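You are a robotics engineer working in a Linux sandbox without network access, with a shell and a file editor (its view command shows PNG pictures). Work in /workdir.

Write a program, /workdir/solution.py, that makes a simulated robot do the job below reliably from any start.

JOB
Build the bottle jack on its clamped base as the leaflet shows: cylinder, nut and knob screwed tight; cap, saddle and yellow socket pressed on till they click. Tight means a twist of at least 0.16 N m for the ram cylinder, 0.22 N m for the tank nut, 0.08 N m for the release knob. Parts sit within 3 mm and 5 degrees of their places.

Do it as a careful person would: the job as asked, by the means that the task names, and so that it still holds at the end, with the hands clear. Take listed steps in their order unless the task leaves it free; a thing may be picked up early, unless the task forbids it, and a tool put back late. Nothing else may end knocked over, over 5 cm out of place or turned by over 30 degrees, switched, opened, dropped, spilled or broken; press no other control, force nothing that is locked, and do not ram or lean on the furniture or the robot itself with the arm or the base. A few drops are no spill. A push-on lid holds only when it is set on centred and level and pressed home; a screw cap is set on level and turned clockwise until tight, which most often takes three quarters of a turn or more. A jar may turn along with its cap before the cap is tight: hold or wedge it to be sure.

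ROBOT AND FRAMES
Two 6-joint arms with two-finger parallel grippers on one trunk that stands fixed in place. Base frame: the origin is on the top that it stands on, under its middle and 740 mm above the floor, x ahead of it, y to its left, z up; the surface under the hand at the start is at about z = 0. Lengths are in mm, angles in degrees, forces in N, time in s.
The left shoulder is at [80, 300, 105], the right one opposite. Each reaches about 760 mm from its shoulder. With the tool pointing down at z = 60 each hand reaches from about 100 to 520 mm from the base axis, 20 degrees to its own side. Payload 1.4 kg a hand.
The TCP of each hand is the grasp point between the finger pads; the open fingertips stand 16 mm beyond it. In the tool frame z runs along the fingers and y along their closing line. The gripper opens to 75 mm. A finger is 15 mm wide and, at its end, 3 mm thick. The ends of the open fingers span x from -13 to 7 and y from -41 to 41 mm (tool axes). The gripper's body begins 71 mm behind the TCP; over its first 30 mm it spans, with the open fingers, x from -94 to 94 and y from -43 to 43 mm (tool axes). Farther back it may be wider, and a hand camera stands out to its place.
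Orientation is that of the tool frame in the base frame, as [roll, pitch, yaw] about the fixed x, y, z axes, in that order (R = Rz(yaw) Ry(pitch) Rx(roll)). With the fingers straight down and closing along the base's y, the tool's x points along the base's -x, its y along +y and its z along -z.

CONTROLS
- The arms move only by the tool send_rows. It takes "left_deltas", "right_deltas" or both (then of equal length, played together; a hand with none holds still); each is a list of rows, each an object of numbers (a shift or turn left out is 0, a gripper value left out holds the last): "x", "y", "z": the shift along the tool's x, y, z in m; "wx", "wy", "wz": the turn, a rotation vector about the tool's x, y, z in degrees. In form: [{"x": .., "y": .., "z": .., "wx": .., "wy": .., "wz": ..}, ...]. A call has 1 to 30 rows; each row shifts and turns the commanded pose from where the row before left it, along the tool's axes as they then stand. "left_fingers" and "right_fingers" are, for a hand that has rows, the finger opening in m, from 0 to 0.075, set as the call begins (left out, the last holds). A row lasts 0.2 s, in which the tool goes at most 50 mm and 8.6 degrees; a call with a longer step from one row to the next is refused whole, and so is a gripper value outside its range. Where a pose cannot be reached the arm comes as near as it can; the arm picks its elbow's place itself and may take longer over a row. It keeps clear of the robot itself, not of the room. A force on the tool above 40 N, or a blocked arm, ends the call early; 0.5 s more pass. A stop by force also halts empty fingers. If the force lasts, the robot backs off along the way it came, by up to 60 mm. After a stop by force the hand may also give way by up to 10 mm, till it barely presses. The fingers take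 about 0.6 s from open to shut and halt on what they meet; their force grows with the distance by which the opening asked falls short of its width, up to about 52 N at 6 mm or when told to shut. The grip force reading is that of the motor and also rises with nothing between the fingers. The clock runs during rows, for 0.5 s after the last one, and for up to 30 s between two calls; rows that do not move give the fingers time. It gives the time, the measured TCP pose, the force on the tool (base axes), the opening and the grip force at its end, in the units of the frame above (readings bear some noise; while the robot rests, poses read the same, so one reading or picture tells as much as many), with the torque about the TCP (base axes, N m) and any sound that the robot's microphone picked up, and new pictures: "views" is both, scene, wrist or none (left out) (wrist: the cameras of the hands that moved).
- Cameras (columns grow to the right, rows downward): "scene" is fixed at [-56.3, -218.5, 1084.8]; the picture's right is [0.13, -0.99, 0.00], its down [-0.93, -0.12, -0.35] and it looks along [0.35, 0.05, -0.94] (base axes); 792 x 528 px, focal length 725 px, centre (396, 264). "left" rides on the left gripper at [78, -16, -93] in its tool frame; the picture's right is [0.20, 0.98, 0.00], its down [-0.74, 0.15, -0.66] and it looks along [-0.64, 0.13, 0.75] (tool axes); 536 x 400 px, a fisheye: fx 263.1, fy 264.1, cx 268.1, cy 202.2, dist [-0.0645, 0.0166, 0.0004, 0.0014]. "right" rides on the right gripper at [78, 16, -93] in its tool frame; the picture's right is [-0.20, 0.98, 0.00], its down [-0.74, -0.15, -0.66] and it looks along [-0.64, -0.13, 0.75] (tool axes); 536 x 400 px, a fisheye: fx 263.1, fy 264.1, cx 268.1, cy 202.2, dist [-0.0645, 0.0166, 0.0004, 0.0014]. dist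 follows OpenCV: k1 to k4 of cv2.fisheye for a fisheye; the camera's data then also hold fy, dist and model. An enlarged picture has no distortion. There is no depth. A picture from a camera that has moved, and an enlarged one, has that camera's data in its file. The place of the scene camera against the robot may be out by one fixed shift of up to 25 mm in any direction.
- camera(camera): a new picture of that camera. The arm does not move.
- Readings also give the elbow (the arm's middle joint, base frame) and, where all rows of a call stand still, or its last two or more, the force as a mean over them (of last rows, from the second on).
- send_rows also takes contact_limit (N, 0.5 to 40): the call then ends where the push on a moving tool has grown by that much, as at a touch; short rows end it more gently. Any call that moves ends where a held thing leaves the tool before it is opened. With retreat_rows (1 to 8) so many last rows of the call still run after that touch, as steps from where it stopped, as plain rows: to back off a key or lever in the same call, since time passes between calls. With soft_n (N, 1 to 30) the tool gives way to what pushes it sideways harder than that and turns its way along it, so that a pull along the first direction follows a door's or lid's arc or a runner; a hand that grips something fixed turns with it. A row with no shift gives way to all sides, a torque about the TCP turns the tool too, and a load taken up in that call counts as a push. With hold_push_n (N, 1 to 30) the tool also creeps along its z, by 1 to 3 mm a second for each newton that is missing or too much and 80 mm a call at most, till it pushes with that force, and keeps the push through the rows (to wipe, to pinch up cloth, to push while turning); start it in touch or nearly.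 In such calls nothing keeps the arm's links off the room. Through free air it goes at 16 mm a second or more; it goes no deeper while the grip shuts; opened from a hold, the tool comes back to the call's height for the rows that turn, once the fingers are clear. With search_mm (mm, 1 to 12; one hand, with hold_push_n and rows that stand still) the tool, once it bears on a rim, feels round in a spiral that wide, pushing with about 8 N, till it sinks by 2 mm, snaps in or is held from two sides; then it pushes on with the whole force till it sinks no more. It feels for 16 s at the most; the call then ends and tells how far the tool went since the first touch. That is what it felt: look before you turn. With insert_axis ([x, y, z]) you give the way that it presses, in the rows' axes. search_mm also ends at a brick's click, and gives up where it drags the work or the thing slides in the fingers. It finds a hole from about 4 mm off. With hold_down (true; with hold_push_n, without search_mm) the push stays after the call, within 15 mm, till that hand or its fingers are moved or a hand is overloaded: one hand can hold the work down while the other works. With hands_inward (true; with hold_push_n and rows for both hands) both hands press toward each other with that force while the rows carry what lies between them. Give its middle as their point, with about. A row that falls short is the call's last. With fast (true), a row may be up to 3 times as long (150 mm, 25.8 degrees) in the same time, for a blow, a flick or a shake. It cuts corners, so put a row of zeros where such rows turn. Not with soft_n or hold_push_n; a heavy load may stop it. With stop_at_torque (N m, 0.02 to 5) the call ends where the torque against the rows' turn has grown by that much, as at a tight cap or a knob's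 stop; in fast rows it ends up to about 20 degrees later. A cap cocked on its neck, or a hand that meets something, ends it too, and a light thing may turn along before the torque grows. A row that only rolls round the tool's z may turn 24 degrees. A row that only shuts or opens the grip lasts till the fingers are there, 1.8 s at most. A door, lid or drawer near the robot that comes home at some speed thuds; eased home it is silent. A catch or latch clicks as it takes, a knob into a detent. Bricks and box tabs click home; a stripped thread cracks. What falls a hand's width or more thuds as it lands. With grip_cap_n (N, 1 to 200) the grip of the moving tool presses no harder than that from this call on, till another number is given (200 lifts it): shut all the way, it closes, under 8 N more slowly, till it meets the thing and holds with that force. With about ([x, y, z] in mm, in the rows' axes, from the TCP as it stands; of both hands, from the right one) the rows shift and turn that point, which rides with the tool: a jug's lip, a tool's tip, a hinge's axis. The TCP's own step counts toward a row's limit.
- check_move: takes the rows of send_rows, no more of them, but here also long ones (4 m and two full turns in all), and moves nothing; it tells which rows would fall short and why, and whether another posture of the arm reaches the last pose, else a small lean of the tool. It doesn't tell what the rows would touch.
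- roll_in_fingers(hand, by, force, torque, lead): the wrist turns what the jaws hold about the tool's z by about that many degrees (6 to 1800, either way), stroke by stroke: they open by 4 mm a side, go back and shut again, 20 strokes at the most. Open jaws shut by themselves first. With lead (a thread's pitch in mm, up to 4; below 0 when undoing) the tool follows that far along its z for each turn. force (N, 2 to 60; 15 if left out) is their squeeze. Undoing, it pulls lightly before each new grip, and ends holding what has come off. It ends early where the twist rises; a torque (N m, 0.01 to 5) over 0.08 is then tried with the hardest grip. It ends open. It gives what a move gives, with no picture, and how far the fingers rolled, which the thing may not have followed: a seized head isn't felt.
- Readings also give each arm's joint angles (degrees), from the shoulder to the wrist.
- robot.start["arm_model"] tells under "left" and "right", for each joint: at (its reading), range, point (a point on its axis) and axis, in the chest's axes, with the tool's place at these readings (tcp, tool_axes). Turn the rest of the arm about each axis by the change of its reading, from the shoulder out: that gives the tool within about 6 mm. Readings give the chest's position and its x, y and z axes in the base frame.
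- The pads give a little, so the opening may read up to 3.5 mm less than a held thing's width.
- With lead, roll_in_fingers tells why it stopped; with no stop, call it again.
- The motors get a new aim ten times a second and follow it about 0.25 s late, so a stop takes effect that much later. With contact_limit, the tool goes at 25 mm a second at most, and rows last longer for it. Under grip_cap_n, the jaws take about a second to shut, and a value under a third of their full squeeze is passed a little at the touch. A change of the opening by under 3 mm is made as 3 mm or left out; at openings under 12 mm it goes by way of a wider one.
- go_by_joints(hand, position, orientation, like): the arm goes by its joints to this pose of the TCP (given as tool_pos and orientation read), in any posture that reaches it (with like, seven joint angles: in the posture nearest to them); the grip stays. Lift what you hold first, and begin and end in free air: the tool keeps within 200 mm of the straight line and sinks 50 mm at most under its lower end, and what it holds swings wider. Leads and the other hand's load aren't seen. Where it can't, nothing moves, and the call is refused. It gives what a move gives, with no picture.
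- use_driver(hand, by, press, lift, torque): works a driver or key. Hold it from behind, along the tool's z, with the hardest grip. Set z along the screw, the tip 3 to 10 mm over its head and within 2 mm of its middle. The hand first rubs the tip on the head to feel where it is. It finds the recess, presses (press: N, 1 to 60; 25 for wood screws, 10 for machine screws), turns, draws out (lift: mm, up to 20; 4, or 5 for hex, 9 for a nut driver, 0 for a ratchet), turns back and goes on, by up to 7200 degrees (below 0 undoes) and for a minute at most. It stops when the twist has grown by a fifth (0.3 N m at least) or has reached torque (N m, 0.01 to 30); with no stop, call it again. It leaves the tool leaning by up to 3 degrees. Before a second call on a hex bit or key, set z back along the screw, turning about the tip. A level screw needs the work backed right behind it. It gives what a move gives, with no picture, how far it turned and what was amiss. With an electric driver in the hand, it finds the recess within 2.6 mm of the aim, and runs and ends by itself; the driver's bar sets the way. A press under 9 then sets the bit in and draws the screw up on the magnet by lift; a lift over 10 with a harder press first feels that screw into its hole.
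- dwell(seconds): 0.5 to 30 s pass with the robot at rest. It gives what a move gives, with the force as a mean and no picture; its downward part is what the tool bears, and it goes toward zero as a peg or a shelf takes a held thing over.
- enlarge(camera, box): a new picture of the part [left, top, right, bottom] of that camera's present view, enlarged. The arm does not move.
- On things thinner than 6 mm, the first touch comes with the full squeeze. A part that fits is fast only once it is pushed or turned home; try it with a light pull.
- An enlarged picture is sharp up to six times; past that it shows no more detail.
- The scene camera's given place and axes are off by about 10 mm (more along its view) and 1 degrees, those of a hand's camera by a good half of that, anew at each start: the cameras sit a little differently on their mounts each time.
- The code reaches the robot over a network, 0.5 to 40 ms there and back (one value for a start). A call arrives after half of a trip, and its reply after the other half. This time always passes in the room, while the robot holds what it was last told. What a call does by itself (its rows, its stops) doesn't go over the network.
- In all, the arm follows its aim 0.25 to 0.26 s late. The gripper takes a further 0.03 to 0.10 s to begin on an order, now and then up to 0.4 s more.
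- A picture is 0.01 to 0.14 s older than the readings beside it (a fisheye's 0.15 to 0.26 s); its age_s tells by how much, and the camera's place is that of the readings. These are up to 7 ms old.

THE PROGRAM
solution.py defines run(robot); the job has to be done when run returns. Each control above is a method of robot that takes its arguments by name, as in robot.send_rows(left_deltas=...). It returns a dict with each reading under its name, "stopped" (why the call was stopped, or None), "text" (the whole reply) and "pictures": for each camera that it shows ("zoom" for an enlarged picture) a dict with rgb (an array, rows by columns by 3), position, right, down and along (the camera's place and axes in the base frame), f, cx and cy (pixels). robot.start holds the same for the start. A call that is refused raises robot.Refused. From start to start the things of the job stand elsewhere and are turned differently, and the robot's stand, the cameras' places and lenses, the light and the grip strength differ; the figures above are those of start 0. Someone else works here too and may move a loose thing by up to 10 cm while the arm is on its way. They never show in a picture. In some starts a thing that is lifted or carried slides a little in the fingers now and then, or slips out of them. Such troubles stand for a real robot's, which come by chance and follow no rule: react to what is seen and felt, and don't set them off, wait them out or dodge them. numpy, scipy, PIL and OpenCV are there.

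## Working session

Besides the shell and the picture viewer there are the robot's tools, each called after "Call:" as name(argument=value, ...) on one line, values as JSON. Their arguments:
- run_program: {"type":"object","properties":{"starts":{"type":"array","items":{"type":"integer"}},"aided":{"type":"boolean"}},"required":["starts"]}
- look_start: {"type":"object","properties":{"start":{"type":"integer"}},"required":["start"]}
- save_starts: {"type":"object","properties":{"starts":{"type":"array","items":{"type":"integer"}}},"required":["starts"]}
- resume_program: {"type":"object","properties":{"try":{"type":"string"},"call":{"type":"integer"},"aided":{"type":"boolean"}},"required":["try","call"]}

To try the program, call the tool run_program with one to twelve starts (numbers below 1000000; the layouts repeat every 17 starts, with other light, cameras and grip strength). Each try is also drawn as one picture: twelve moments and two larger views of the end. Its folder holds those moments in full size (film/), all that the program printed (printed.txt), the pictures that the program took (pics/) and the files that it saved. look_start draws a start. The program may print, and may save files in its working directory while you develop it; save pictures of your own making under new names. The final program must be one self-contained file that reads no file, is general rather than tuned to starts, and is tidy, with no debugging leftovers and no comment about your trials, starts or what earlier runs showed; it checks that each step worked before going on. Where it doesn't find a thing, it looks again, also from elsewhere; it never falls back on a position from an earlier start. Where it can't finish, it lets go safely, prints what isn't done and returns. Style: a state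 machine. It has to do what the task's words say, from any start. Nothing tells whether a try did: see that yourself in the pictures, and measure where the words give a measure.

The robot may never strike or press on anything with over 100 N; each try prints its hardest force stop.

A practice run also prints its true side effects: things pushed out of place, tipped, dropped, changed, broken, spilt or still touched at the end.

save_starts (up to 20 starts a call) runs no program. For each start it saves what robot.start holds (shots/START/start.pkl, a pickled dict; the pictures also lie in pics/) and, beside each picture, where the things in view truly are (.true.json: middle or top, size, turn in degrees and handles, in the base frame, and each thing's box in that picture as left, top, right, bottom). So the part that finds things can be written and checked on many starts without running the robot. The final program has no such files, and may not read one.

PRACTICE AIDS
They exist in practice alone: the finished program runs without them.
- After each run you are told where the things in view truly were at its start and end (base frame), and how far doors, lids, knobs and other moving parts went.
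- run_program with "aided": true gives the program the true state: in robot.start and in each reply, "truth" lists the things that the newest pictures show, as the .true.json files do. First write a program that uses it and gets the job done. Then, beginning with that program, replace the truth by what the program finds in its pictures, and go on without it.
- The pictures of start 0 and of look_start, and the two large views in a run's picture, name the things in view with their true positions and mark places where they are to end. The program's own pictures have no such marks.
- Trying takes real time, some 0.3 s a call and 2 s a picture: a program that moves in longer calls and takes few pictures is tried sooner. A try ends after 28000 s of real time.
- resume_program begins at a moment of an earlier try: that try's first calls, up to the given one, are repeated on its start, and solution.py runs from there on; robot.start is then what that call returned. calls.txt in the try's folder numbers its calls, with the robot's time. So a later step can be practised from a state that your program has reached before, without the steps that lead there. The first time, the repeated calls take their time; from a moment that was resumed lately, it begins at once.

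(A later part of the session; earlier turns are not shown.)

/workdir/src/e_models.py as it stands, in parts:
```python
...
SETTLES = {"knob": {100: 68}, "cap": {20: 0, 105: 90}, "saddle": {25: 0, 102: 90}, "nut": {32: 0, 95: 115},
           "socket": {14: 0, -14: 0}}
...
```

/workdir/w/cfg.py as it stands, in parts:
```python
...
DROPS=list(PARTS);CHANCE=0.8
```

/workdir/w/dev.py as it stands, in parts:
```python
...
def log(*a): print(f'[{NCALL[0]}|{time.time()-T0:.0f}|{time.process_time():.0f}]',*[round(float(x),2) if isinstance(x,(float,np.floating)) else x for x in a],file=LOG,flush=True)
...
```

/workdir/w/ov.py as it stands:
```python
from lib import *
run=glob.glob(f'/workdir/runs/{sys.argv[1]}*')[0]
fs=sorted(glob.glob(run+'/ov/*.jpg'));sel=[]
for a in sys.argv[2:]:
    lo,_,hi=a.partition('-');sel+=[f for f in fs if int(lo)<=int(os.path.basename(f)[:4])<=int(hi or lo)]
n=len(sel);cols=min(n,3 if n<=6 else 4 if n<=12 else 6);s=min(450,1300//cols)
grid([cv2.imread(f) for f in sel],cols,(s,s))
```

Call:
run_program(starts=[202,214,206,208], aided=true)

```text
start 202: the program ran to its end; ended at 2621 s after 1513 calls; force stops 0; side effects: none; picture: runs/030_start202/film.png
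truly, at the start (base frame, mm): tank seal middle [330.0, -296.0, 14.0], turned -102.0 degrees; jack ram middle [425.0, 219.0, 77.0], turned -76.0 degrees; oil tank middle [413.0, 422.0, 50.0], turned -31.0 degrees; pump plunger middle [368.0, 205.0, 36.0], turned -76.0 degrees; overload valve cap middle [361.0, -106.0, 8.0], turned -43.0 degrees; release knob middle [450.0, -106.0, 17.0], turned 6.0 degrees; ram cylinder middle [482.0, -50.0, 56.0], turned -94.0 degrees; tank nut middle [158.0, 332.0, 12.0], turned 29.0 degrees; jack saddle middle [170.0, -154.0, 8.0], turned -97.0 degrees; handle socket middle [245.0, 91.0, 16.0], turned 172.0 degrees; tube rack middle [432.0, 220.0, 13.0], turned -76.0 degrees; seal rest middle [330.0, -296.0, 6.0], turned -102.0 degrees; valve stand middle [430.0, -200.0, 11.0], turned -90.0 degrees; leaflet middle [616.0, -364.0, 133.0], turned -89.0 degrees
truly, at the end (base frame, mm): tank seal middle [374.0, 36.0, 20.0], turned -120.0 degrees; jack ram middle [374.0, 36.0, 89.0], turned -105.0 degrees; oil tank middle [375.0, 35.0, 72.0], turned 29.0 degrees; pump plunger middle [372.0, -56.0, 54.0], turned -105.0 degrees; overload valve cap middle [403.0, -89.0, 9.0], turned 112.0 degrees; release knob middle [334.0, -14.0, 39.0], turned -18.0 degrees; ram cylinder middle [374.0, 36.0, 74.0], turned 60.0 degrees; tank nut middle [374.0, 36.0, 133.0], turned -139.0 degrees; jack saddle middle [374.0, 36.0, 160.0], turned -67.0 degrees; handle socket middle [379.0, -56.0, 90.0], turned -90.0 degrees; seal rest middle [330.0, -296.0, 6.0], turned -102.0 degrees
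carry: dropped
take: no clear way for the arm
carry: dropped
take: the fingers did not close on the cap
plan2: no hand can get at the cap
plan2: no hand can get at the cap
plan2: no hand can get at the cap
plan2: no hand can get at the cap
plan2: no hand can get at the cap
plan2: no hand can get at the cap
plan2: no hand can get at the cap
plan2: no hand can get at the cap
Not done: cap, seal, cylinder, ram, tank, nut, saddle, plunger, socket
carry: dropped
carry: dropped
carry: dropped
take: out of reach, approached as far as the arm can: row 1 (row 1: the arm would meet the robot's body; short by 7.0 mm and 0.0 degrees)
locate: out of reach, approached as far as the arm can: row 27 (row 27: the arm would meet the other arm; short by 11.0 mm and 2.0 degrees)
carry: dropped
take: out of reach, approached as far as the arm can: row 2 (row 2: the arm would meet the robot's body; short by 7.0 mm and 0.0 degrees)
carry: dropped
The jack is built.

start 214: the program ran to its end; ended at 3386 s after 1977 calls; force stops 1, the hardest at 43 N; side effects: none; picture: runs/030_start214/film.png
truly, at the start (base frame, mm): tank seal middle [238.0, -100.0, 14.0], turned -102.0 degrees; jack ram middle [359.0, 374.0, 77.0], turned -79.0 degrees; oil tank middle [508.0, 558.0, 50.0], turned -13.0 degrees; pump plunger middle [302.0, 363.0, 36.0], turned -79.0 degrees; overload valve cap middle [495.0, -42.0, 8.0], turned -68.0 degrees; release knob middle [271.0, 171.0, 17.0], turned -144.0 degrees; ram cylinder middle [207.0, 524.0, 56.0], turned 140.0 degrees; tank nut middle [173.0, 301.0, 12.0], turned -80.0 degrees; jack saddle middle [150.0, -11.0, 8.0], turned -149.0 degrees; handle socket middle [90.0, 128.0, 16.0], turned 96.0 degrees; tube rack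 middle [366.0, 375.0, 13.0], turned -79.0 degrees; seal rest middle [238.0, -100.0, 6.0], turned -102.0 degrees; valve stand middle [430.0, 0.0, 11.0], turned -90.0 degrees; leaflet middle [640.0, -80.0, 133.0], turned -85.0 degrees
truly, at the end (base frame, mm): tank seal middle [374.0, 236.0, 20.0], turned 20.0 degrees; jack ram middle [374.0, 236.0, 89.0], turned 175.0 degrees; oil tank middle [375.0, 236.0, 72.0], turned 73.0 degrees; pump plunger middle [-22.0, 190.0, 6.0], turned 15.0 degrees; overload valve cap middle [408.0, 186.0, 32.0], turned -51.0 degrees; release knob middle [334.0, 186.0, 39.0], turned -128.0 degrees; ram cylinder middle [374.0, 236.0, 74.0], turned 145.0 degrees; tank nut middle [374.0, 236.0, 133.0], turned -139.0 degrees; jack saddle middle [374.0, 236.0, 160.0], turned -78.0 degrees; handle socket middle [379.0, 144.0, 90.0], turned -90.0 degrees; tube rack middle [365.0, 380.0, 13.0], turned -76.0 degrees
carry: dropped
take: the seal is not where it was
take: the seal is not where it was
carry: dropped
carry: dropped
carry: dropped
locate: out of reach, approached as far as the arm can: row 2 (row 2: the arm would meet the other arm; short by 19.0 mm and 1.0 degrees)
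locate: out of reach, approached as far as the arm can: row 2 (row 2: the arm would meet the other arm; short by 17.0 mm and 3.0 degrees)
locate: out of reach, approached as far as the arm can: row 4 (row 4: the arm would meet the other arm; short by 7.0 mm and 0.0 degrees)
carry: dropped
carry: dropped
fasten: the saddle does not click
put_aside: stopped in row 10 (left hand): the force on the tool passed its limit at 43 N (the readings are from after the stop); the commanded pose is now the measured one
fasten: the saddle does not click
put_aside: stopped in row 14 (left hand): the held thing left the tool; the commanded pose is now the measured one
seek: the saddle is not to be seen
seek: out of reach, approached as far as the arm can: row 24 (row 24: the arm would meet the other arm; short by 8.0 mm and 1.0 degrees)
seek: the saddle is not to be seen
Not done: saddle, plunger, socket
carry: dropped
Not done: plunger, socket
fasten: the socket does not click
carry: the socket has slid too far in the fingers
Not done: plunger, socket
The jack is built.

start 206: the program ran to its end; ended at 2310 s after 1351 calls; force stops 0; side effects: none; picture: runs/030_start206/film.png
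truly, at the start (base frame, mm): tank seal middle [327.0, -514.0, 14.0], turned -126.0 degrees; jack ram middle [404.0, -8.0, 77.0], turned -83.0 degrees; oil tank middle [140.0, -20.0, 50.0], turned -29.0 degrees; pump plunger middle [347.0, -15.0, 36.0], turned -83.0 degrees; overload valve cap middle [273.0, -151.0, 8.0], turned -21.0 degrees; release knob middle [233.0, -250.0, 17.0], turned 106.0 degrees; ram cylinder middle [409.0, 101.0, 56.0], turned 14.0 degrees; tank nut middle [331.0, 147.0, 12.0], turned 109.0 degrees; jack saddle middle [120.0, -479.0, 8.0], turned 13.0 degrees; handle socket middle [304.0, -382.0, 16.0], turned 128.0 degrees; valve stand middle [430.0, -400.0, 11.0], turned -90.0 degrees; leaflet middle [591.0, -453.0, 133.0], turned -93.0 degrees; seal rest middle [327.0, -514.0, 6.0], turned -126.0 degrees; tube rack middle [411.0, -7.0, 13.0], turned -83.0 degrees
truly, at the end (base frame, mm): tank seal middle [374.0, -163.0, 20.0], turned -96.0 degrees; jack ram middle [374.0, -164.0, 89.0], turned 179.0 degrees; oil tank middle [374.0, -163.0, 72.0], turned -88.0 degrees; pump plunger middle [372.0, -256.0, 54.0], turned -21.0 degrees; overload valve cap middle [136.0, -69.0, 9.0], turned 78.0 degrees; release knob middle [334.0, -214.0, 39.0], turned -179.0 degrees; ram cylinder middle [374.0, -164.0, 74.0], turned 15.0 degrees; tank nut middle [374.0, -164.0, 133.0], turned 26.0 degrees; jack saddle middle [374.0, -164.0, 160.0], turned 67.0 degrees; handle socket middle [378.0, -256.0, 90.0], turned -90.0 degrees; seal rest middle [326.0, -514.0, 6.0], turned -126.0 degrees; valve stand middle [430.0, -400.0, 11.0], turned -90.0 degrees
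survey: out of reach, approached as far as the arm can: row 23 (row 23: the arm would meet the other arm; short by 11.0 mm and 1.0 degrees)
carry: dropped
carry: dropped
take: the fingers did not close on the cap
take: the fingers did not close on the cap
take: stopped in row 2 (right hand): the held thing left the tool; the commanded pose is now the measured one
plan2: no hand can get at the cap
plan2: no hand can get at the cap
plan2: no hand can get at the cap
plan2: no hand can get at the cap
plan2: no hand can get at the cap
plan2: no hand can get at the cap
Not done: cap, seal, cylinder, ram, tank, nut, saddle, plunger, socket
carry: dropped
carry: dropped
take: stopped in row 3 (right hand): the held thing left the tool; the commanded pose is now the measured one
carry: dropped
carry: stopped in row 4 (right hand): the held thing left the tool; the commanded pose is now the measured one
carry: dropped
The jack is built.

start 208: the program ran to its end; ended at 2741 s after 1501 calls; force stops 0; side effects: none; picture: runs/030_start208/film.png
truly, at the start (base frame, mm): tank seal middle [169.0, -168.0, 14.0], turned -93.0 degrees; jack ram middle [399.0, 313.0, 77.0], turned -91.0 degrees; oil tank middle [161.0, 176.0, 50.0], turned -74.0 degrees; pump plunger middle [341.0, 314.0, 36.0], turned -91.0 degrees; overload valve cap middle [476.0, 182.0, 8.0], turned 10.0 degrees; release knob middle [519.0, -110.0, 17.0], turned 119.0 degrees; ram cylinder middle [169.0, 437.0, 56.0], turned 34.0 degrees; tank nut middle [244.0, 327.0, 12.0], turned 95.0 degrees; jack saddle middle [264.0, -317.0, 8.0], turned 95.0 degrees; handle socket middle [305.0, -93.0, 16.0], turned 53.0 degrees; tube rack middle [406.0, 313.0, 13.0], turned -91.0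 degrees; valve stand middle [430.0, -100.0, 11.0], turned -90.0 degrees; leaflet middle [659.0, -187.0, 133.0], turned -88.0 degrees; seal rest middle [169.0, -168.0, 6.0], turned -93.0 degrees
truly, at the end (base frame, mm): tank seal middle [375.0, 136.0, 20.0], turned -23.0 degrees; jack ram middle [374.0, 136.0, 89.0], turned -7.0 degrees; oil tank middle [374.0, 136.0, 72.0], turned 150.0 degrees; pump plunger middle [718.0, 791.0, 6.0], turned 86.0 degrees; overload valve cap middle [408.0, 86.0, 32.0], turned 56.0 degrees; release knob middle [334.0, 86.0, 39.0], turned -82.0 degrees; ram cylinder middle [374.0, 136.0, 74.0], turned -38.0 degrees; tank nut middle [374.0, 136.0, 133.0], turned 101.0 degrees; jack saddle middle [374.0, 136.0, 160.0], turned -161.0 degrees; handle socket middle [379.0, 44.0, 89.0], turned -90.0 degrees; tube rack middle [406.0, 313.0, 13.0], turned -91.0 degrees; seal rest middle [169.0, -168.0, 6.0], turned -93.0 degrees
carry: dropped
carry: dropped
carry: dropped
carry: dropped
carry: dropped
take: the tank is not where it was
carry: dropped
carry: dropped
plan2: no hand can get at the plunger
plan2: no hand can get at the plunger
plan2: no hand can get at the plunger
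plan2: no hand can get at the plunger
Not done: plunger, socket
The jack is built.
```

```bash
cd /workdir/w
echo "print=lambda *a,**k:__builtins__['print'](*a,**k) if k or 'CRASH' in a or 'Not done' in str(a[0]) else None" > /dev/null; ./sum 030_start202 'DROP|TRUE|SETBACK|GAVEUP|allowed' 130 | uniq -f1 | grep -v "plan2"; ./sum 030_start206 'DROP|TRUE|SETBACK|GAVEUP|allowed' 130 | grep -v "plan2"
```

```text
== 030_start202 [1513|2147|361] END ['kn
0 WILLDROP {'nut', 'knob', 'tank', 'cap', 'cylinder', 'seal', 'socket'}
89 TRUE knob 89 [369.0, -145.0, 12.0] 90 believed [360. -144. 11.] 90
102 DROP knob [382.92 -127.59 149.98]
104 SETBACK carry dropped
116 TRUE knob 116 [356.0, -130.0, 17.0] 180 believed [343. -129. 16.] 180
148 TRUE knob 148 [120.0, -74.0, 9.0] 68 believed [106. -75. 10.] 68
151 allowed? [-99. 45.81 -18.79 -14. 21.55 -50.99] every row is in reach
152 SETBACK take no clear way for the arm
161 TRUE knob 161 [120.0, -74.0, 9.0] 68 believed [108. -74. 8.] 67
162 allowed? [-99.68 40.85 -10.15 -23.47 24.86 -44.73] left hand would fall short: row 3, 4, 5, 6, 7, 8, 9, 10, 11, 12, 13, 14, 15
163 allowed? [-98.11 47.33 -21.28 -11.2 19.28 -54.74] left hand would fall short: row 3, 4, 5, 6, 7, 8, 9, 10, 11, 12, 13, 14, 15,
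164 allowed? [-98. 47.27 -20.65 -11.8 19.32 -54.85] left hand would fall short: row 3, 4, 5, 6, 7, 8, 9, 10, 11, 12, 13, 14, 15, 1
165 allowed? [-97.04 33.31 -1.98 -32.1 17.44 -50.12] left hand would fall short: row 3, 4, 5, 6, 7, 8, 9, 10, 11, 12, 13, 14, 15, 
168 allowed? [110.99 -15. 60.16 -53.63 -25.21 89.1] right hand would fall short: row 14, 15, 16, 17, 18, 19, 20 (row 14: the arm w
169 allowed? [110.64 -14.61 60.5 -54.53 -25.18 89.49] right hand would fall short: row 14, 15, 16, 17, 18, 19, 20 (row 14: the arm
466 TRUE cap 466 [390.0, -96.0, 8.0] 0 believed [380. -97. 8.] 0
480 DROP cap [371.39 -101.56 170.93]
482 SETBACK carry dropped
502 TRUE cap 502 [403.0, -93.0, 9.0] 90 believed [392. -93. 9.] 90
512 SETBACK take the fingers did not close on the cap
525 TRUE cap 525 [403.0, -89.0, 9.0] 90 believed [391. -90. 9.] 90
531 TRUE cap 531 [403.0, -89.0, 9.0] 90 believed [391. -90. 9.] 90
537 TRUE cap 537 [403.0, -89.0, 9.0] 90 believed [391. -90. 9.] 90
543 TRUE cap 543 [403.0, -89.0, 9.0] 90 believed [391. -90. 9.] 90
549 TRUE cap 549 [403.0, -89.0, 9.0] 90 believed [391. -90. 9.] 90
555 TRUE cap 555 [403.0, -89.0, 9.0] 90 believed [391. -90. 9.] 90
561 TRUE cap 561 [403.0, -89.0, 9.0] 90 believed [391. -90. 9.] 90
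567 TRUE cap 567 [403.0, -89.0, 9.0] 90 believed [391. -90. 9.] 90
569 GAVEUP cap
574 TRUE seal 574 [330.0, -296.0, 14.0] 0 believed [318. -297. 14.] 0
587 DROP seal [362.73 -292.5 118.83]
589 SETBACK carry dropped
600 TRUE seal 600 [429.0, -304.0, 2.0] 0 believed [417. -303. 2.] 0
646 TRUE cylinder 646 [482.0, -50.0, 56.0] 0 believed [472. -50. 56.] 0
664 DROP cylinder [403.62 26.74 86.26]
666 SETBACK carry dropped
684 TRUE cylinder 684 [490.0, 54.0, 16.0] 90 believed [479. 54. 16.] 90
715 TRUE cylinder 715 [231.0, -81.0, 16.0] 90 believed [219. -81. 16.] 90
748 TRUE cylinder 748 [151.0, -39.0, 56.0] 0 believed [139. -38. 56.] 0
870 TRUE ram 870 [425.0, 219.0, 77.0] 0 believed [415. 217. 77.] 0
934 TRUE tank 934 [413.0, 422.0, 50.0] 0 believed [403. 421. 50.] 0
949 DROP tank [450.27 257.16 113.69]
951 SETBACK carry dropped
960 TRUE tank 960 [520.0, 501.0, 28.0] 90 believed [512. 501. 28.] 90
1026 TRUE nut 1026 [158.0, 332.0, 12.0] 0 believed [149. 333. 12.] 0
1029 allowed? [-27.02 -4.7 55.31 -26.78 15.44 -28.01] every row is in reach
1032 allowed? [75.03 60.82 -46.7 -58.8 33.44 28.04] right hand would fall short: row 19, 20 (row 19: the arm would meet the other 
1033 allowed? [-30.68 7.2 52.34 -25.4 18.17 -21.97] left hand would fall short: row 20 (row 20: the arm would meet the robot's bod
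1034 allowed? [-29.03 1.25 53.88 -26.19 16.9 -24.87] left hand would fall short: row 20 (row 20: the arm would meet the robot's bo
1035 allowed? [7.54 18.15 39.02 -19.01 5.19 -3.94] every row is in reach
1036 allowed? [-24.58 -10.62 56.62 -27.17 13.74 -31.46] left hand would fall short: row 20 (row 20: the arm would meet the robot's
1037 allowed? [-27.02 -4.7 55.31 -26.78 15.44 -28.01] every row is in reach
1043 SETBACK take out of reach, approached as far as the arm can: row 1 (row 1: the arm would meet the robot's body; short by 7.0 
1049 SETBACK locate out of reach, approached as far as the arm can: row 27 (row 27: the arm would meet the other arm; short by 11.
1059 TRUE nut 1059 [158.0, 332.0, 12.0] 0 believed [149. 334. 12.] 0
1062 allowed? [43.42 4.98 45.92 -23.79 -7.82 16.84] every row is in reach
1064 allowed? [75.01 61.15 -47.36 -58.35 33.62 28.28] right hand would fall short: row 19, 20 (row 19: the arm would meet the othe
1065 allowed? [43.42 4.98 45.92 -23.79 -7.82 16.84] every row is in reach
1081 DROP nut [223.06 424.59 55.8]
1083 SETBACK carry dropped
1092 TRUE nut 1092 [238.0, 419.0, 12.0] 0 believed [228. 418. 11.] 0
1099 SETBACK take out of reach, approached as far as the arm can: row 2 (row 2: the arm would meet the robot's body; short by 7.0 
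1116 TRUE nut 1116 [238.0, 419.0, 12.0] 0 believed [228. 420. 12.] 0
1297 TRUE saddle 1297 [170.0, -154.0, 8.0] 0 believed [159. -153. 7.] 0
1351 TRUE plunger 1351 [368.0, 205.0, 36.0] 0 believed [357. 205. 36.] 0
1404 TRUE socket 1404 [245.0, 91.0, 16.0] 0 believed [234. 91. 16.] 0
1417 DROP socket [253.16 69.17 49.25]
1419 SETBACK carry dropped
1430 TRUE socket 1430 [274.0, 35.0, 10.0] 90 believed [263. 35. 10.] 90
1466 TRUE socket 1466 [230.0, 120.0, 16.0] 0 believed [220. 121. 16.] 0
== 030_start206 [1351|1863|291] END ['kn
0 WILLDROP {'ram', 'nut', 'cap', 'knob', 'saddle', 'plunger', 'seal'}
74 SETBACK survey out of reach, approached as far as the arm can: row 23 (row 23: the arm would meet the other arm; short by 11.0 
95 TRUE knob 95 [233.0, -250.0, 17.0] 0 believed [234. -247. 17.] 0
109 DROP knob [287.04 -226.68 57.02]
111 SETBACK carry dropped
128 TRUE knob 128 [284.0, -231.0, 17.0] 0 believed [286. -225. 17.] 0
313 TRUE cap 313 [273.0, -151.0, 8.0] 0 believed [273. -147. 7.] 0
326 DROP cap [383.13 -164.44 73.63]
328 SETBACK carry dropped
331 TRUE cap 331 [138.0, -60.0, 9.0] 90 believed [405. -208. 29.] 2
340 SETBACK take the fingers did not close on the cap
345 TRUE cap 345 [138.0, -60.0, 9.0] 90 believed [406. -209. 27.] 2
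355 SETBACK take the fingers did not close on the cap
360 TRUE cap 360 [138.0, -60.0, 9.0] 90 believed [406. -209. 28.] 2
373 SETBACK take stopped in row 2 (right hand): the held thing left the tool; the commanded pose is now the measured one
407 TRUE cap 407 [138.0, -60.0, 9.0] 90 believed [136. -57. 9.] 90
413 TRUE cap 413 [138.0, -60.0, 9.0] 90 believed [137. -55. 9.] 90
419 TRUE cap 419 [138.0, -60.0, 9.0] 90 believed [136. -57. 9.] 90
425 TRUE cap 425 [138.0, -60.0, 9.0] 90 believed [138. -55. 9.] 90
431 TRUE cap 431 [138.0, -60.0, 9.0] 90 believed [136. -57. 9.] 90
437 TRUE cap 437 [138.0, -60.0, 9.0] 90 believed [138. -56. 9.] 90
439 GAVEUP cap
444 TRUE seal 444 [327.0, -514.0, 14.0] 0 believed [333. -509. 14.] 0
459 DROP seal [360.54 -537.33 134.49]
461 SETBACK carry dropped
471 TRUE seal 471 [374.0, -563.0, 2.0] 0 believed [381. -557. 2.] 0
522 TRUE cylinder 522 [409.0, 101.0, 56.0] 0 believed [405. 108. 56.] 0
654 TRUE ram 654 [404.0, -8.0, 77.0] 0 believed [401. -1. 77.] 0
672 DROP ram [383.44 -151.34 195.39]
674 SETBACK carry dropped
714 TRUE ram 714 [291.0, -250.0, 25.0] 102 believed [293. -244. 29.] 100
717 allowed? [-83.83 43.65 -3.78 -85.84 21.96 -89.86] left hand would fall short: row 20 (row 20: the arm would meet the other arm
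718 allowed? [-83.46 53.04 -29.76 -53.3 20.94 -86.5] left hand would fall short: row 20 (row 20: the arm would meet the other arm;
720 allowed? [-39.11 1.56 59.31 -27.46 39.12 -110.86] every row is in reach
763 TRUE ram 763 [227.0, 116.0, 71.0] 0 believed [222. 119. 71.] 0
831 TRUE tank 831 [140.0, -20.0, 50.0] 0 believed [139. -16. 50.] 0
880 TRUE nut 880 [331.0, 147.0, 12.0] 0 believed [325. 153. 11.] 0
895 SETBACK take stopped in row 3 (right hand): the held thing left the tool; the commanded pose is now the measured one
905 TRUE nut 905 [332.0, 148.0, 12.0] 0 believed [327. 154. 12.] 0
927 DROP nut [380.63 73.83 90.74]
929 SETBACK carry dropped
941 TRUE nut 941 [383.0, 65.0, 12.0] 0 believed [378. 71. 12.] 0
1122 TRUE saddle 1122 [120.0, -479.0, 8.0] 0 believed [127. -477. 8.] 0
1136 SETBACK carry stopped in row 4 (right hand): the held thing left the tool; the commanded pose is now the measured one
1151 TRUE saddle 1151 [165.0, -484.0, 8.0] 0 believed [172. -481. 8.] 0
1215 TRUE plunger 1215 [347.0, -15.0, 36.0] 0 believed [345. -9. 36.] 0
1231 DROP plunger [368.61 16.8 138.4]
1233 SETBACK carry dropped
1248 TRUE plunger 1248 [313.0, 125.0, 6.0] 90 believed [307. 130. 6.] 90
1307 TRUE socket 1307 [304.0, -382.0, 16.0] 0 believed [309. -377. 16.] 0
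```

```bash
cd /workdir/w && for s in 214 208; do ./sum 030_start$s 'DROP|TRUE|SETBACK|GAVEUP' 110 | grep -v "plan2" | sed 's/\.0//g; s/approached as far as the arm can//'; done; ./lg 030_start202 502 513 | cut -c1-170; python3 ov.py 030_start206 330-331 338-340 345
```

```text
== 030_start214 [1977|2992|532] END ['kn
0 WILLDROP {'plunger', 'saddle', 'nut', 'tank', 'seal', 'cylinder', 'ram'}
71 TRUE knob 71 [271, 171, 17] 0 believed [272. 175. 17.] 0
240 TRUE cap 240 [495, -42, 8] 0 believed [500. -36. 7.] 0
298 TRUE seal 298 [238, -100, 14] 0 believed [241. -97. 14.] 0
314 DROP seal [263.97 -1093 100.74]
316 SETBACK carry dropped
340 TRUE seal 340 [291, -130, 4] 4 believed [293. -126. 2.] 0
345 SETBACK take the seal is not where it was
372 TRUE seal 372 [291, -130, 4] 4 believed [293. -126. 2.] 0
380 SETBACK take the seal is not where it was
389 TRUE seal 389 [291, -130, 4] 4 believed [295. -125. 2.] 0
443 TRUE cylinder 443 [207, 524, 56] 0 believed [204. 524. 56.] 0
456 DROP cylinder [215.7 5258 24.19]
458 SETBACK carry dropped
467 TRUE cylinder 467 [220, 522, 56] 0 believed [216. 525. 56.] 0
591 TRUE ram 591 [359, 374, 77] 0 believed [356. 377. 77.] 0
612 DROP ram [374.12 352.22 77.66]
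614 SETBACK carry dropped
628 TRUE ram 628 [479, 313, 12] 90 believed [476. 318. 12.] 90
660 TRUE ram 660 [256, 36, 12] 90 believed [260. 38. 12.] 90
694 TRUE ram 694 [373, -124, 71] 0 believed [378. -119. 71.] 0
757 TRUE tank 757 [508, 558, 50] 0 believed [503. 565. 50.] 0
774 DROP tank [512.66 465.47 83.87]
776 SETBACK carry dropped
785 TRUE tank 785 [594, 485, 28] 90 believed [591. 492. 28.] 90
856 SETBACK locate out of reach, : row 2 (row 2: the arm would meet the other 
862 SETBACK locate out of reach, : row 2 (row 2: the arm would meet the other 
869 SETBACK locate out of reach, : row 4 (row 4: the arm would meet the other 
882 TRUE nut 882 [173, 301, 12] 0 believed [175. 302. 12.] 0
906 DROP nut [271.98 257.98 1044]
908 SETBACK carry dropped
917 TRUE nut 917 [264, 251, 12] 0 believed [264. 255. 12.] 0
1050 TRUE saddle 1050 [150, -11, 8] 0 believed [155. -11. 7.] 0
1063 DROP saddle [302.75 61.22 110.87]
1065 SETBACK carry dropped
1077 TRUE saddle 1077 [333, 30, 8] 0 believed [337. 33. 7.] 0
1130 TRUE saddle 1130 [374, 236, 160] 0 believed [377. 240. 160.] 1
1189 SETBACK fasten the saddle does not click
1198 SETBACK put_aside stopped in row 10 (left hand): the force on the tool passed its limit at 43 N (the read
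1241 SETBACK fasten the saddle does not click
1250 SETBACK put_aside stopped in row 14 (left hand): the held thing left the tool; the commanded pose is now 
1294 SETBACK seek the saddle is not to be seen
1319 SETBACK seek out of reach, : row 24 (row 24: the arm would meet the other
1359 SETBACK seek the saddle is not to be seen
1360 GAVEUP saddle
1365 TRUE plunger 1365 [302, 365, 36] 0 believed [299. 369. 36.] 0
1382 DROP plunger [410.72 3839 173.33]
1384 SETBACK carry dropped
1835 GAVEUP plunger
1841 TRUE socket 1841 [90, 128, 16] 0 believed [92. 127. 16.] 0
1893 SETBACK fasten the socket does not click
1904 SETBACK carry the socket has slid too far in the fingers
1929 GAVEUP plunger
1935 TRUE socket 1935 [136, 78, 16] 0 believed [139. 77. 16.] 0
== 030_start208 [1501|2359|528] END ['kn
0 WILLDROP {'ram', 'nut', 'seal', 'tank', 'plunger', 'knob', 'cylinder'}
94 TRUE knob 94 [519, -110, 17] 0 believed [509. -112. 17.] 0
110 DROP knob [528.15 -103.72 78.81]
112 SETBACK carry dropped
124 TRUE knob 124 [515, -111, 12] 90 believed [505. -110. 10.] 90
156 TRUE knob 156 [191, 40, 9] 68 believed [180. 39. 10.] 68
346 TRUE cap 346 [476, 182, 8] 0 believed [464. 180. 8.] 0
401 TRUE seal 401 [169, -168, 14] 0 believed [156. -169. 14.] 0
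417 DROP seal [327.91 -51.43 118.42]
419 SETBACK carry dropped
431 TRUE seal 431 [341, -45, 2] 0 believed [330. -46. 2.] 0
475 TRUE cylinder 475 [169, 437, 56] 0 believed [158. 438. 56.] 0
490 DROP cylinder [164.62 447.62 27.5]
492 SETBACK carry dropped
508 TRUE cylinder 508 [175, 443, 56] 0 believed [164. 443. 56.] 0
625 TRUE ram 625 [399, 313, 77] 0 believed [388. 311. 77.] 0
641 DROP ram [397.21 302. 45.68]
643 SETBACK carry dropped
682 TRUE ram 682 [413, 202, 12] 90 believed [401. 202. 12.] 90
721 TRUE ram 721 [151, -36, 12] 90 believed [138. -37. 12.] 90
761 TRUE ram 761 [234, 86, 71] 0 believed [224. 86. 71.] 0
823 TRUE tank 823 [161, 176, 50] 0 believed [150. 176. 50.] 0
837 DROP tank [318.78 124.86 200.72]
839 SETBACK carry dropped
848 TRUE tank 848 [113, 106, 28] 90 believed [367. 150. 58.] 11
851 SETBACK take the tank is not where it was
878 TRUE tank 878 [113, 106, 28] 90 believed [101. 105. 28.] 90
931 TRUE nut 931 [244, 327, 12] 0 believed [231. 327. 12.] 0
944 DROP nut [259.91 308.96 48.43]
946 SETBACK carry dropped
955 TRUE nut 955 [269, 310, 12] 0 believed [258. 308. 12.] 0
1144 TRUE saddle 1144 [264, -317, 8] 0 believed [251. -320. 8.] 0
1200 TRUE plunger 1200 [341, 314, 36] 0 believed [330. 313. 36.] 0
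1217 DROP plunger [401.6 123.49 226.48]
1219 SETBACK carry dropped
1333 TRUE plunger 1333 [718, 791, 6] 90 believed [490. 316. 6.] 90
1416 TRUE plunger 1416 [718, 791, 6] 90 believed [370. 352. 6.] 90
1422 TRUE plunger 1422 [718, 791, 6] 90 believed [415. 343. 6.] 90
1432 TRUE plunger 1432 [718, 791, 6] 90 believed [453. 348. 6.] 90
1450 GAVEUP plunger
1455 TRUE socket 1455 [305, -93, 16] 0 believed [294. -94. 16.] 0
502 examine right cap [393.08 -93.93 0.11] [(0.3, 0.66, 1.0, 0), (0.33, 0.67, 1.0, 90), (0.38, 0.59, 1.0, 180), (0.23, 0.74, 1.0, 90), (0.23, 0.65, 1.0, 90)]
502 locate cap right [(1.02, [399.0, -90.0, 9.0], 90), (0.78, [387.0, -95.0, 9.0], 90), (0.73, [394.0, -91.0, -0.0], 0), (0.67, [393.0, -92.0, 15.0], 180)]
502 STATE plan2 cap
502 TRUE cap 502 [403.0, -93.0, 9.0] 90 believed [392. -93. 9.] 90
502 SNAPSHOT cap502 502
502 PLAN cap -1000.0 [] False
502 PLAN cap -1000.0 [] False
502 PLAN cap -1000.0 [] False
502 PLAN cap -1000.0 [] False
502 PLAN cap -1000.0 [] True
502 PLAN cap -17.95 [('right', 65, np.float64(16.0), [187.0, 201.0, 9.0], 90, 0), ('left', 45, np.float64(19.0), [397.0, -14.0, 24.0], 0, 0)] True
502 PLAN cap -17.95 [('right', 65, np.float64(16.0), [187.0, 201.0, 9.0], 90, 0), ('left', 45, np.float64(19.0), [397.0, -14.0, 24.0], 0, 0)] True
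502 PLAN cap -17.95 [('right', 65, np.float64(16.0), [187.0, 201.0, 9.0], 90, 0), ('left', 45, np.float64(19.0), [397.0, -14.0, 24.0], 0, 0)] True
502 STATE take cap
503 > r 3 cap=200 fingers=0.034 961.4 [223.4 40.8 110.8] tilt [-41.3 -2.9] F [-0.5 0.2 -0.2] L [1.2 0.2 0.7] Tz 0.01 w 34.0 0.1
504 > r 24 966.8 [145.9 15.5 41.2] tilt [-22. 16.7] F [2. 0.2 0.5] L [-0.1 0.4 0.6] Tz -0.01 w 34.0 0.0
505 sight right cap 0.66 0.57 1.0 [0.65 0.22 -0.14 -0. 0.01 0.78]
506 > r 4 968.2 [139.6 18.7 31.5] tilt [-22.1 16.8] F [-1. -0.8 0.4] L [0.6 0.3 -1.1] Tz 0.0 w 34.0 0.1
507 sight right cap 0.61 0.5 1.0 [-0.03 0.3 -0.04 -0.02 0.05 -0.14]
508 > r 4 969.8 [137.2 20.1 26.4] tilt [-22. 16.7] F [-4.1 -3.2 3.4] L [2.4 2.1 -5.4] Tz 0.03 w 34.0 0.1
509 > r 4 971.1 [136.9 20.2 25.9] tilt [-22. 16.4] F [-5.4 -5. 6.8] L [4.9 4.7 -11.5] Tz 0.08 w 33.9 0.0
510 > r 5 972.6 [136.9 20. 27.] tilt [-22. 16.4] F [1.3 -0.1 0.8] L [-0.2 0.7 -1.1] Tz -0.01 w 34.0 0.0
511 > r 3 cap=35 fingers=0.0 974.6 [135.7 19.2 31.7] tilt [-22.6 16.5] F [-0.3 -0.4 1.1] L [0.4 -0.1 -5.9] Tz 0.02 w 0.0 32.5
512 > r 3 cap=200 fingers=0.028 976.1 [136. 21.1 31.1] tilt [-22.4 16.9] F [-0.6 -0.5 1.6] L [-1.2 -0.8 0.5] Tz 0.01 w 28.1 0.1
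512 SETBACK take the fingers did not close on the cap
512 STATE recover cap
513 > r 0 seconds=1 977.6 [136. 21. 31.] tilt [-22.4 16.9] F [-0.5 -0.7 1.6] L [-1.1 -0.8 0.6] Tz 0.01 w 28.1 0.1
```

View /workdir/w/t.png

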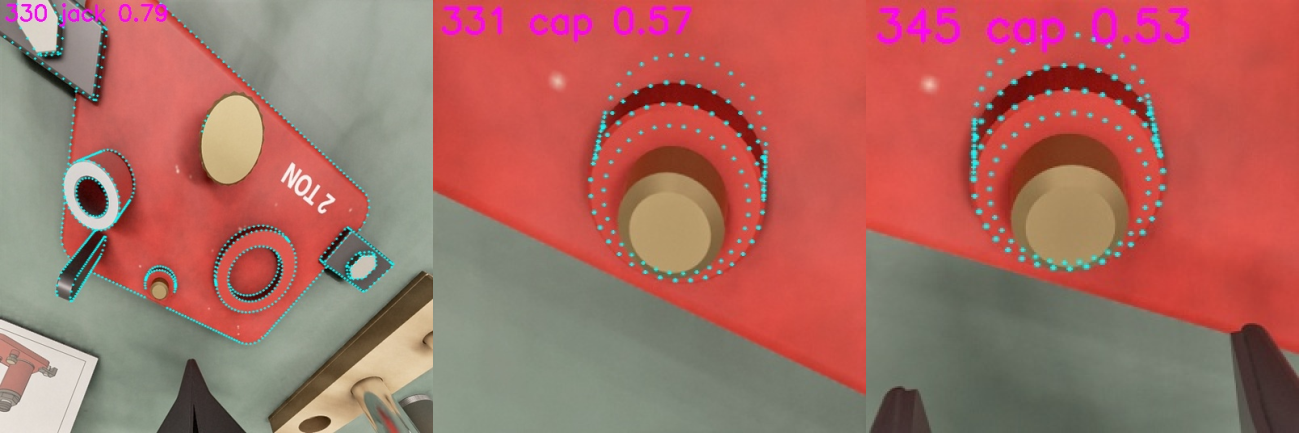

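```bash
cd /workdir/w && ./lg 030_start214 1108 1131 | cut -c1-175 | grep -v "jack\|sight left ram"; ./lg 030_start214 1140 1150 | cut -c1-150;  ./lg 030_start214 1186 1200 | cut -c1-150; python3 - <<'E'
import glob,collections,numpy as np
D=collections.defaultdict(list)
for f in glob.glob('/workdir/runs/02[69]*/log.txt')+glob.glob('/workdir/runs/030*/log.txt'):
    st=''
    for l in open(f):
        w=l.split()
        if len(w)>2 and w[1]=='STATE': st=w[2]
        if len(w)>6 and w[1]=='sight' and float(w[4])>.42: D[w[3],st=='take'].append((float(w[5]),f[14:26]+w[0].split('|')[0]))
for k,v in sorted(D.items()):
    v.sort();print(k,len(v),v[len(v)//2][0],*[f'{a}@{b.replace("_start",".")}' for a,b in v[:5]])
E
```

```text
1108 > l 3 1871.3 [-0.9 1.6 153.2] tilt [-0.5 -0.8] F [1.8 -0.9 3.9] L [0.1 0.3 -1.2] Tz -0.02 w 29.0 46.7
1109 held saddle 0.7 0.35 0.65 [0.03 -0.04 -0.03 -0.2 -0.08 -0.]
1109 stalled [-0.38 1.03 1.07] -0.0
1109 STATE fasten saddle
1110 > l 4 1872.7 [-0.8 1.5 152.6] tilt [-0.3 -0.3] F [-1.8 1.2 3.8] L [-6.1 0.9 -10.3] Tz -0.02 w 29.0 46.0
1111 > l 3 1873.9 [-1.2 1.5 152.3] tilt [-0.1 -0.4] F [-0.8 -0. 7.4] L [-8.4 -0.2 -14.5] Tz 0.02 w 29.0 46.1
1112 > l 3 1875.0 [-0.9 1.4 152.1] tilt [-0.1 -0.3] F [0. 0.3 9.2] L [-10.5 0.3 -18.5] Tz -0.04 w 29.0 46.5
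1113 > l 3 1876.2 [-1. 1.2 151.8] tilt [-0. -0.2] F [-1.6 0.5 10.5] L [-12.6 0.4 -22.3] Tz 0.01 w 29.0 46.7
1114 > l 3 1877.3 [-1. 1.2 151.5] tilt [-0.1 -0.3] F [-0.9 0.4 13.3] L [-15. 0.5 -26.1] Tz -0.02 w 29.0 46.4
1115 > l 3 1878.4 [-0.9 0.9 151.1] tilt [-0.1 -0.1] F [-1.5 0.6 14.4] L [-17.1 1.1 -29.6] Tz 0.04 w 29.0 46.5
1116 > l 3 1879.5 [-1.1 0.7 150.2] tilt [0.1 -0.2] F [0.5 -0.1 17.5] L [-19.3 1.1 -32.8] Tz -0.02 w 29.0 46.3 heard: snap
1117 > l 9 1881.9 [-1.9 1.7 151.8] tilt [0.3 -0.6] F [-1.4 0.9 0.1] L [-0.9 -0.8 -1.5] Tz 0.07 w 29.0 46.1
1118 > l 3 cap=200 fingers=0.04 1883.2 [-1.5 1.6 151.1] tilt [0.3 -0.5] F [-0.8 0.3 0.1] L [-0.8 -0.3 -0.8] Tz 0.01 w 40.0 0.1
1119 > l 7 1885.2 [7. -11.5 199.7] tilt [-9.4 16.2] F [-1. 1. -1.4] L [-0.5 0.4 2.3] Tz -0.05 w 40.0 0.0
1119 STATE check saddle
1122 sight left saddle 0.69 0.45 1.0 [4.69 3.94 -0.45 -0.1 -0.43 0.13]
1122 CHECK saddle [4.69 3.94 0.3 -0.1 -0.43 0.13]
1123 > l 26 1891.7 [-79.6 -63.3 214.2] tilt [39.6 32.3] F [0.3 0.9 0.2] L [-1. 0.6 3.2] Tz -0.05 w 40.0 0.0
1126 sight left saddle 0.7 0.41 1.0 [3.19 -4.57 -0.5 0.23 -0.45 -0.37]
1126 CHECK saddle [3.19 -4.57 0.25 0.23 -0.45 -0.37]
1127 > l 18 1896.3 [-37.4 -101. 197.3] tilt [20.8 49.2] F [-0. 0.6 1.4] L [-0.9 -1.3 0.4] Tz 0.01 w 40.0 0.1
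1130 sight left saddle 0.83 0.61 1.0 [2.39 0.19 -0.34 0.07 -1.44 0.11]
1130 CHECK saddle [2.39 0.19 0.41 0.07 -1.44 0.11]
1130 STATE plan2 saddle
1130 TRUE saddle 1130 [374.0, 236.0, 160.0] 0 believed [377. 240. 160.] 1
1130 SNAPSHOT saddle1130 1130
1130 PLAN saddle -3.54 [('left', 20, np.float64(18.0), [374.0, 240.0, 152.0], 0, 0)] False
1130 STATE take saddle
1131 > l 3 cap=200 fingers=0.046 1898.5 [-36.9 -101.4 197.9] tilt [20.6 49.4] F [0.1 1.6 0.6] L [-0.2 -0.5 -0.2] Tz -0.04 w 46.0 0.1
1140 > l 3 1909.6 [0.3 1.8 152.3] tilt [-0.8 -1.2] F [1.6 -0.7 2.1] L [0.9 -0.7 1.7] Tz 0.03 w 29.0 45.6
1141 > l 3 1910.7 [0.2 2.1 152.5] tilt [-0.6 -0.6] F [-2.4 0.2 -5.1] L [0.6 -0.2 7.] Tz -0.02 w 29.0 46.0
1142 > l 4 1912.1 [0.2 2.1 157.6] tilt [-0.4 0.3] F [-2.5 0.4 -8.1] L [0.1 -0.5 12.8] Tz 0.0 w 29.0 45.7
1143 > l 4 1913.4 [0.1 1. 167.] tilt [-0.6 -0.4] F [-0.3 0.5 -7.1] L [0.8 -0.3 14.7] Tz -0.01 w 29.0 45.6
1144 > l 4 1914.8 [0.3 0.6 171.7] tilt [-0.5 -0.8] F [1.1 0.4 -7.3] L [1.9 -0.5 17.4] Tz -0.01 w 29.0 45.6
1145 > l 4 1916.1 [0.5 0.6 181.7] tilt [-0.5 -0.8] F [-1.4 0.6 -8.] L [3. -1. 15.6] Tz -0.01 w 29.0 45.3
1146 held saddle 0.67 0.42 0.67 [0.07 0.22 -0.44 -0.19 -0.98 0.01]
1146 STATE carry saddle
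1147 > l 4 1917.7 [0.7 2.2 166.3] tilt [-0.7 -0.3] F [2.3 -1.2 -3.1] L [-1.5 0.1 9.5] Tz 0.03 w 29.0 45.2
1148 held saddle 0.68 0.35 0.68 [-0.21 0.09 0.16 -0.06 -0.06 -0.]
1149 jack left 0.7 0.62 [-0.37 0.63 -0.11 0.03 -0.01 -0.02]
1150 sight left ram 0.27 0.05 0.48 [-5.05 1.72 -0.63 0.01 -0.09 0.28]
1186 > l 3 1955.4 [1. -1.5 145.5] tilt [-0.3 1.] F [-0.1 1.3 22.3] L [-32.4 6.4 -45.4] Tz -0.01 w 29.0 46.1
1187 > l 4 1956.8 [0.9 -2. 144.5] tilt [-0.3 1.] F [1.1 0.3 26.2] L [-35.4 7.4 -51.] Tz 0.0 w 29.0 45.8
1188 > l 3 1957.9 [0.9 -2.5 143.9] tilt [-0.4 0.7] F [1.2 0.8 27.8] L [-38.2 8. -54.5] Tz -0.05 w 29.0 45.5
1189 > l 3 1959.0 [0.9 -2.6 143.6] tilt [-0.4 0.7] F [-0.4 0.8 30.1] L [-41.3 8.5 -57.9] Tz -0.01 w 29.0 45.8
1189 SETBACK fasten the saddle does not click
1189 STATE recover saddle
1190 > r 0 seconds=1 1960.6 [714. -204.8 330.2] tilt [32.4 23.8] F [-0.3 -0. -0.1] L [-0.3 -0.3 1.5] Tz -0.03 w 75.0 0.2
1191 > l 15 1964.1 [1.6 0.9 151.4] tilt [-0.8 -1.2] F [0.2 0.6 1.1] L [-2.5 0.2 -6.2] Tz -0.01 w 29.0 45.8
1192 > l 3 1965.3 [1.9 1.9 151.1] tilt [-0.7 -0.5] F [-3.1 1.4 -0.8] L [-6.9 1.1 -8.1] Tz 0.06 w 29.0 46.2
1193 > l 3 1966.4 [1.6 1.4 151.5] tilt [-0.4 0.3] F [-1.9 0.8 -2.6] L [-10.9 1.4 -4.7] Tz 0.02 w 29.0 45.6
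1194 > l 4 1967.7 [1.1 -0.3 151.8] tilt [-0.2 1.1] F [-1. 0.2 -7.] L [-13.4 2.1 4.] Tz 0.02 w 29.0 45.5
1195 > l 5 1969.3 [0.9 -0.7 163.3] tilt [-0.1 1.4] F [-0.4 0.2 -8.] L [-15.5 2. 6.9] Tz -0.02 w 29.0 45.2
1196 > l 4 1970.6 [0.9 -1. 170.2] tilt [-0.2 1.] F [4.5 0.2 -5.7] L [-17.2 2.2 8.7] Tz 0.04 w 29.0 45.2
1197 held saddle 0.67 0.41 0.67 [0.15 -0.2 0.13 -1.03 -2.1 0.]
1197 STATE put_aside saddle
1198 > l 18 1973.5 [-0.3 7.3 190.6] tilt [13.3 -14.1] F [0.4 0.2 -1.7] L [-240.1 -193.4 -158.5] Tz 0.04 w 31.8 59.0 stops so far: 1, the hardest at 43
1198 SETBACK put_aside stopped in row 10 (left hand): the force on the tool passed its limit at 43 N (the readings are from after the stop); the comma
1198 STATE recover saddle
1199 > r 0 seconds=1 1975.0 [714.2 -205.1 330.2] tilt [32.3 23.8] F [0.2 0.1 -0.4] L [-0.2 -0.2 1.5] Tz -0.01 w 75.0 0.0 stops so far: 1, the hardest 
1199 STATE carry saddle
1200 > l 8 1977.2 [2.5 4.3 168.7] tilt [-3.6 -3.6] F [-0.7 -0.3 -4.9] L [-2.8 1.9 7.3] Tz 0.05 w 29.0 45.2 stops so far: 1, the hardest at 43 N
('cap', False) 25 0.63 0.04@030.206[331 0.04@030.206[345 0.04@030.206[360 0.52@026.109[301 0.55@026.108[364
('cap', True) 100 0.7 -0.1@030.206[351 -0.06@030.206[336 -0.02@030.206[366 -0.01@030.206[363 0.0@030.214[246
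('cylinder', False) 110 0.28 0.02@026.120[487 0.02@029.137[548 0.03@029.137[476 0.03@029.137[481 0.04@030.206[784
('cylinder', True) 87 0.61 0.19@029.119[355 0.28@029.119[349 0.29@029.119[347 0.3@029.137[345 0.31@026.109[372
('knob', False) 30 0.88 0.08@029.127[230 0.17@026.110[247 0.67@029.127[233 0.73@030.202[457 0.77@029.123[248
('knob', True) 92 0.9 0.32@029.123[89 0.33@030.208[106 0.38@030.202[98 0.5@029.122[93 0.54@029.123[85
('nut', False) 22 0.47 0.36@029.130[802 0.41@029.137[915 0.44@029.121[697 0.44@029.133[825 0.45@026.108[885
('nut', True) 96 0.8 0.37@029.137[751 0.38@026.114[744 0.44@029.137[747 0.45@026.114[739 0.45@029.137[745
('plunger', False) 61 0.02 -0.33@030.208[1293 -0.32@030.208[1406 -0.31@026.110[52 -0.31@030.208[1262 -0.28@030.206[60
('plunger', True) 65 0.06 -0.08@026.110[806 -0.07@029.133[890 -0.06@026.110[808 -0.05@026.109[811 -0.05@026.109[815
('ram', False) 165 0.08 -0.06@029.130[801 -0.05@026.110[747 -0.05@029.122[807 -0.04@029.127[921 -0.04@029.127[926
('ram', True) 103 0.08 -0.08@030.208[630 -0.07@026.109[492 -0.05@029.123[468 -0.03@029.118[454 -0.02@026.110[478
('saddle', False) 27 0.45 0.04@026.114[824 0.05@026.109[801 0.12@029.125[824 0.24@026.115[809 0.26@026.110[798
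('saddle', True) 78 0.64 0.15@030.214[1139 0.29@026.114[785 0.3@030.214[1086 0.31@029.127[913 0.31@030.214[1082
('seal', False) 49 0.09 -0.01@026.113[384 0.01@026.112[67 0.01@029.125[49 0.01@029.127[48 0.01@030.208[63
('seal', True) 85 0.06 0.03@029.118[304 0.03@029.122[311 0.03@029.130[326 0.03@029.133[360 0.03@030.206[455
('socket', False) 20 0.91 0.62@026.109[910 0.76@029.125[942 0.81@026.111[904 0.83@029.123[860 0.84@029.118[869
('socket', True) 72 0.88 0.41@029.137[1038 0.44@026.111[867 0.45@030.202[1413 0.52@026.111[858 0.52@029.133[995
('tank', False) 24 0.2 0.07@030.202[1019 0.08@030.208[845 0.16@026.109[594 0.16@026.114[568 0.18@026.115[568
('tank', True) 96 0.89 0.48@029.122[558 0.51@029.122[554 0.55@029.122[552 0.64@030.214[799 0.69@030.202[969
```

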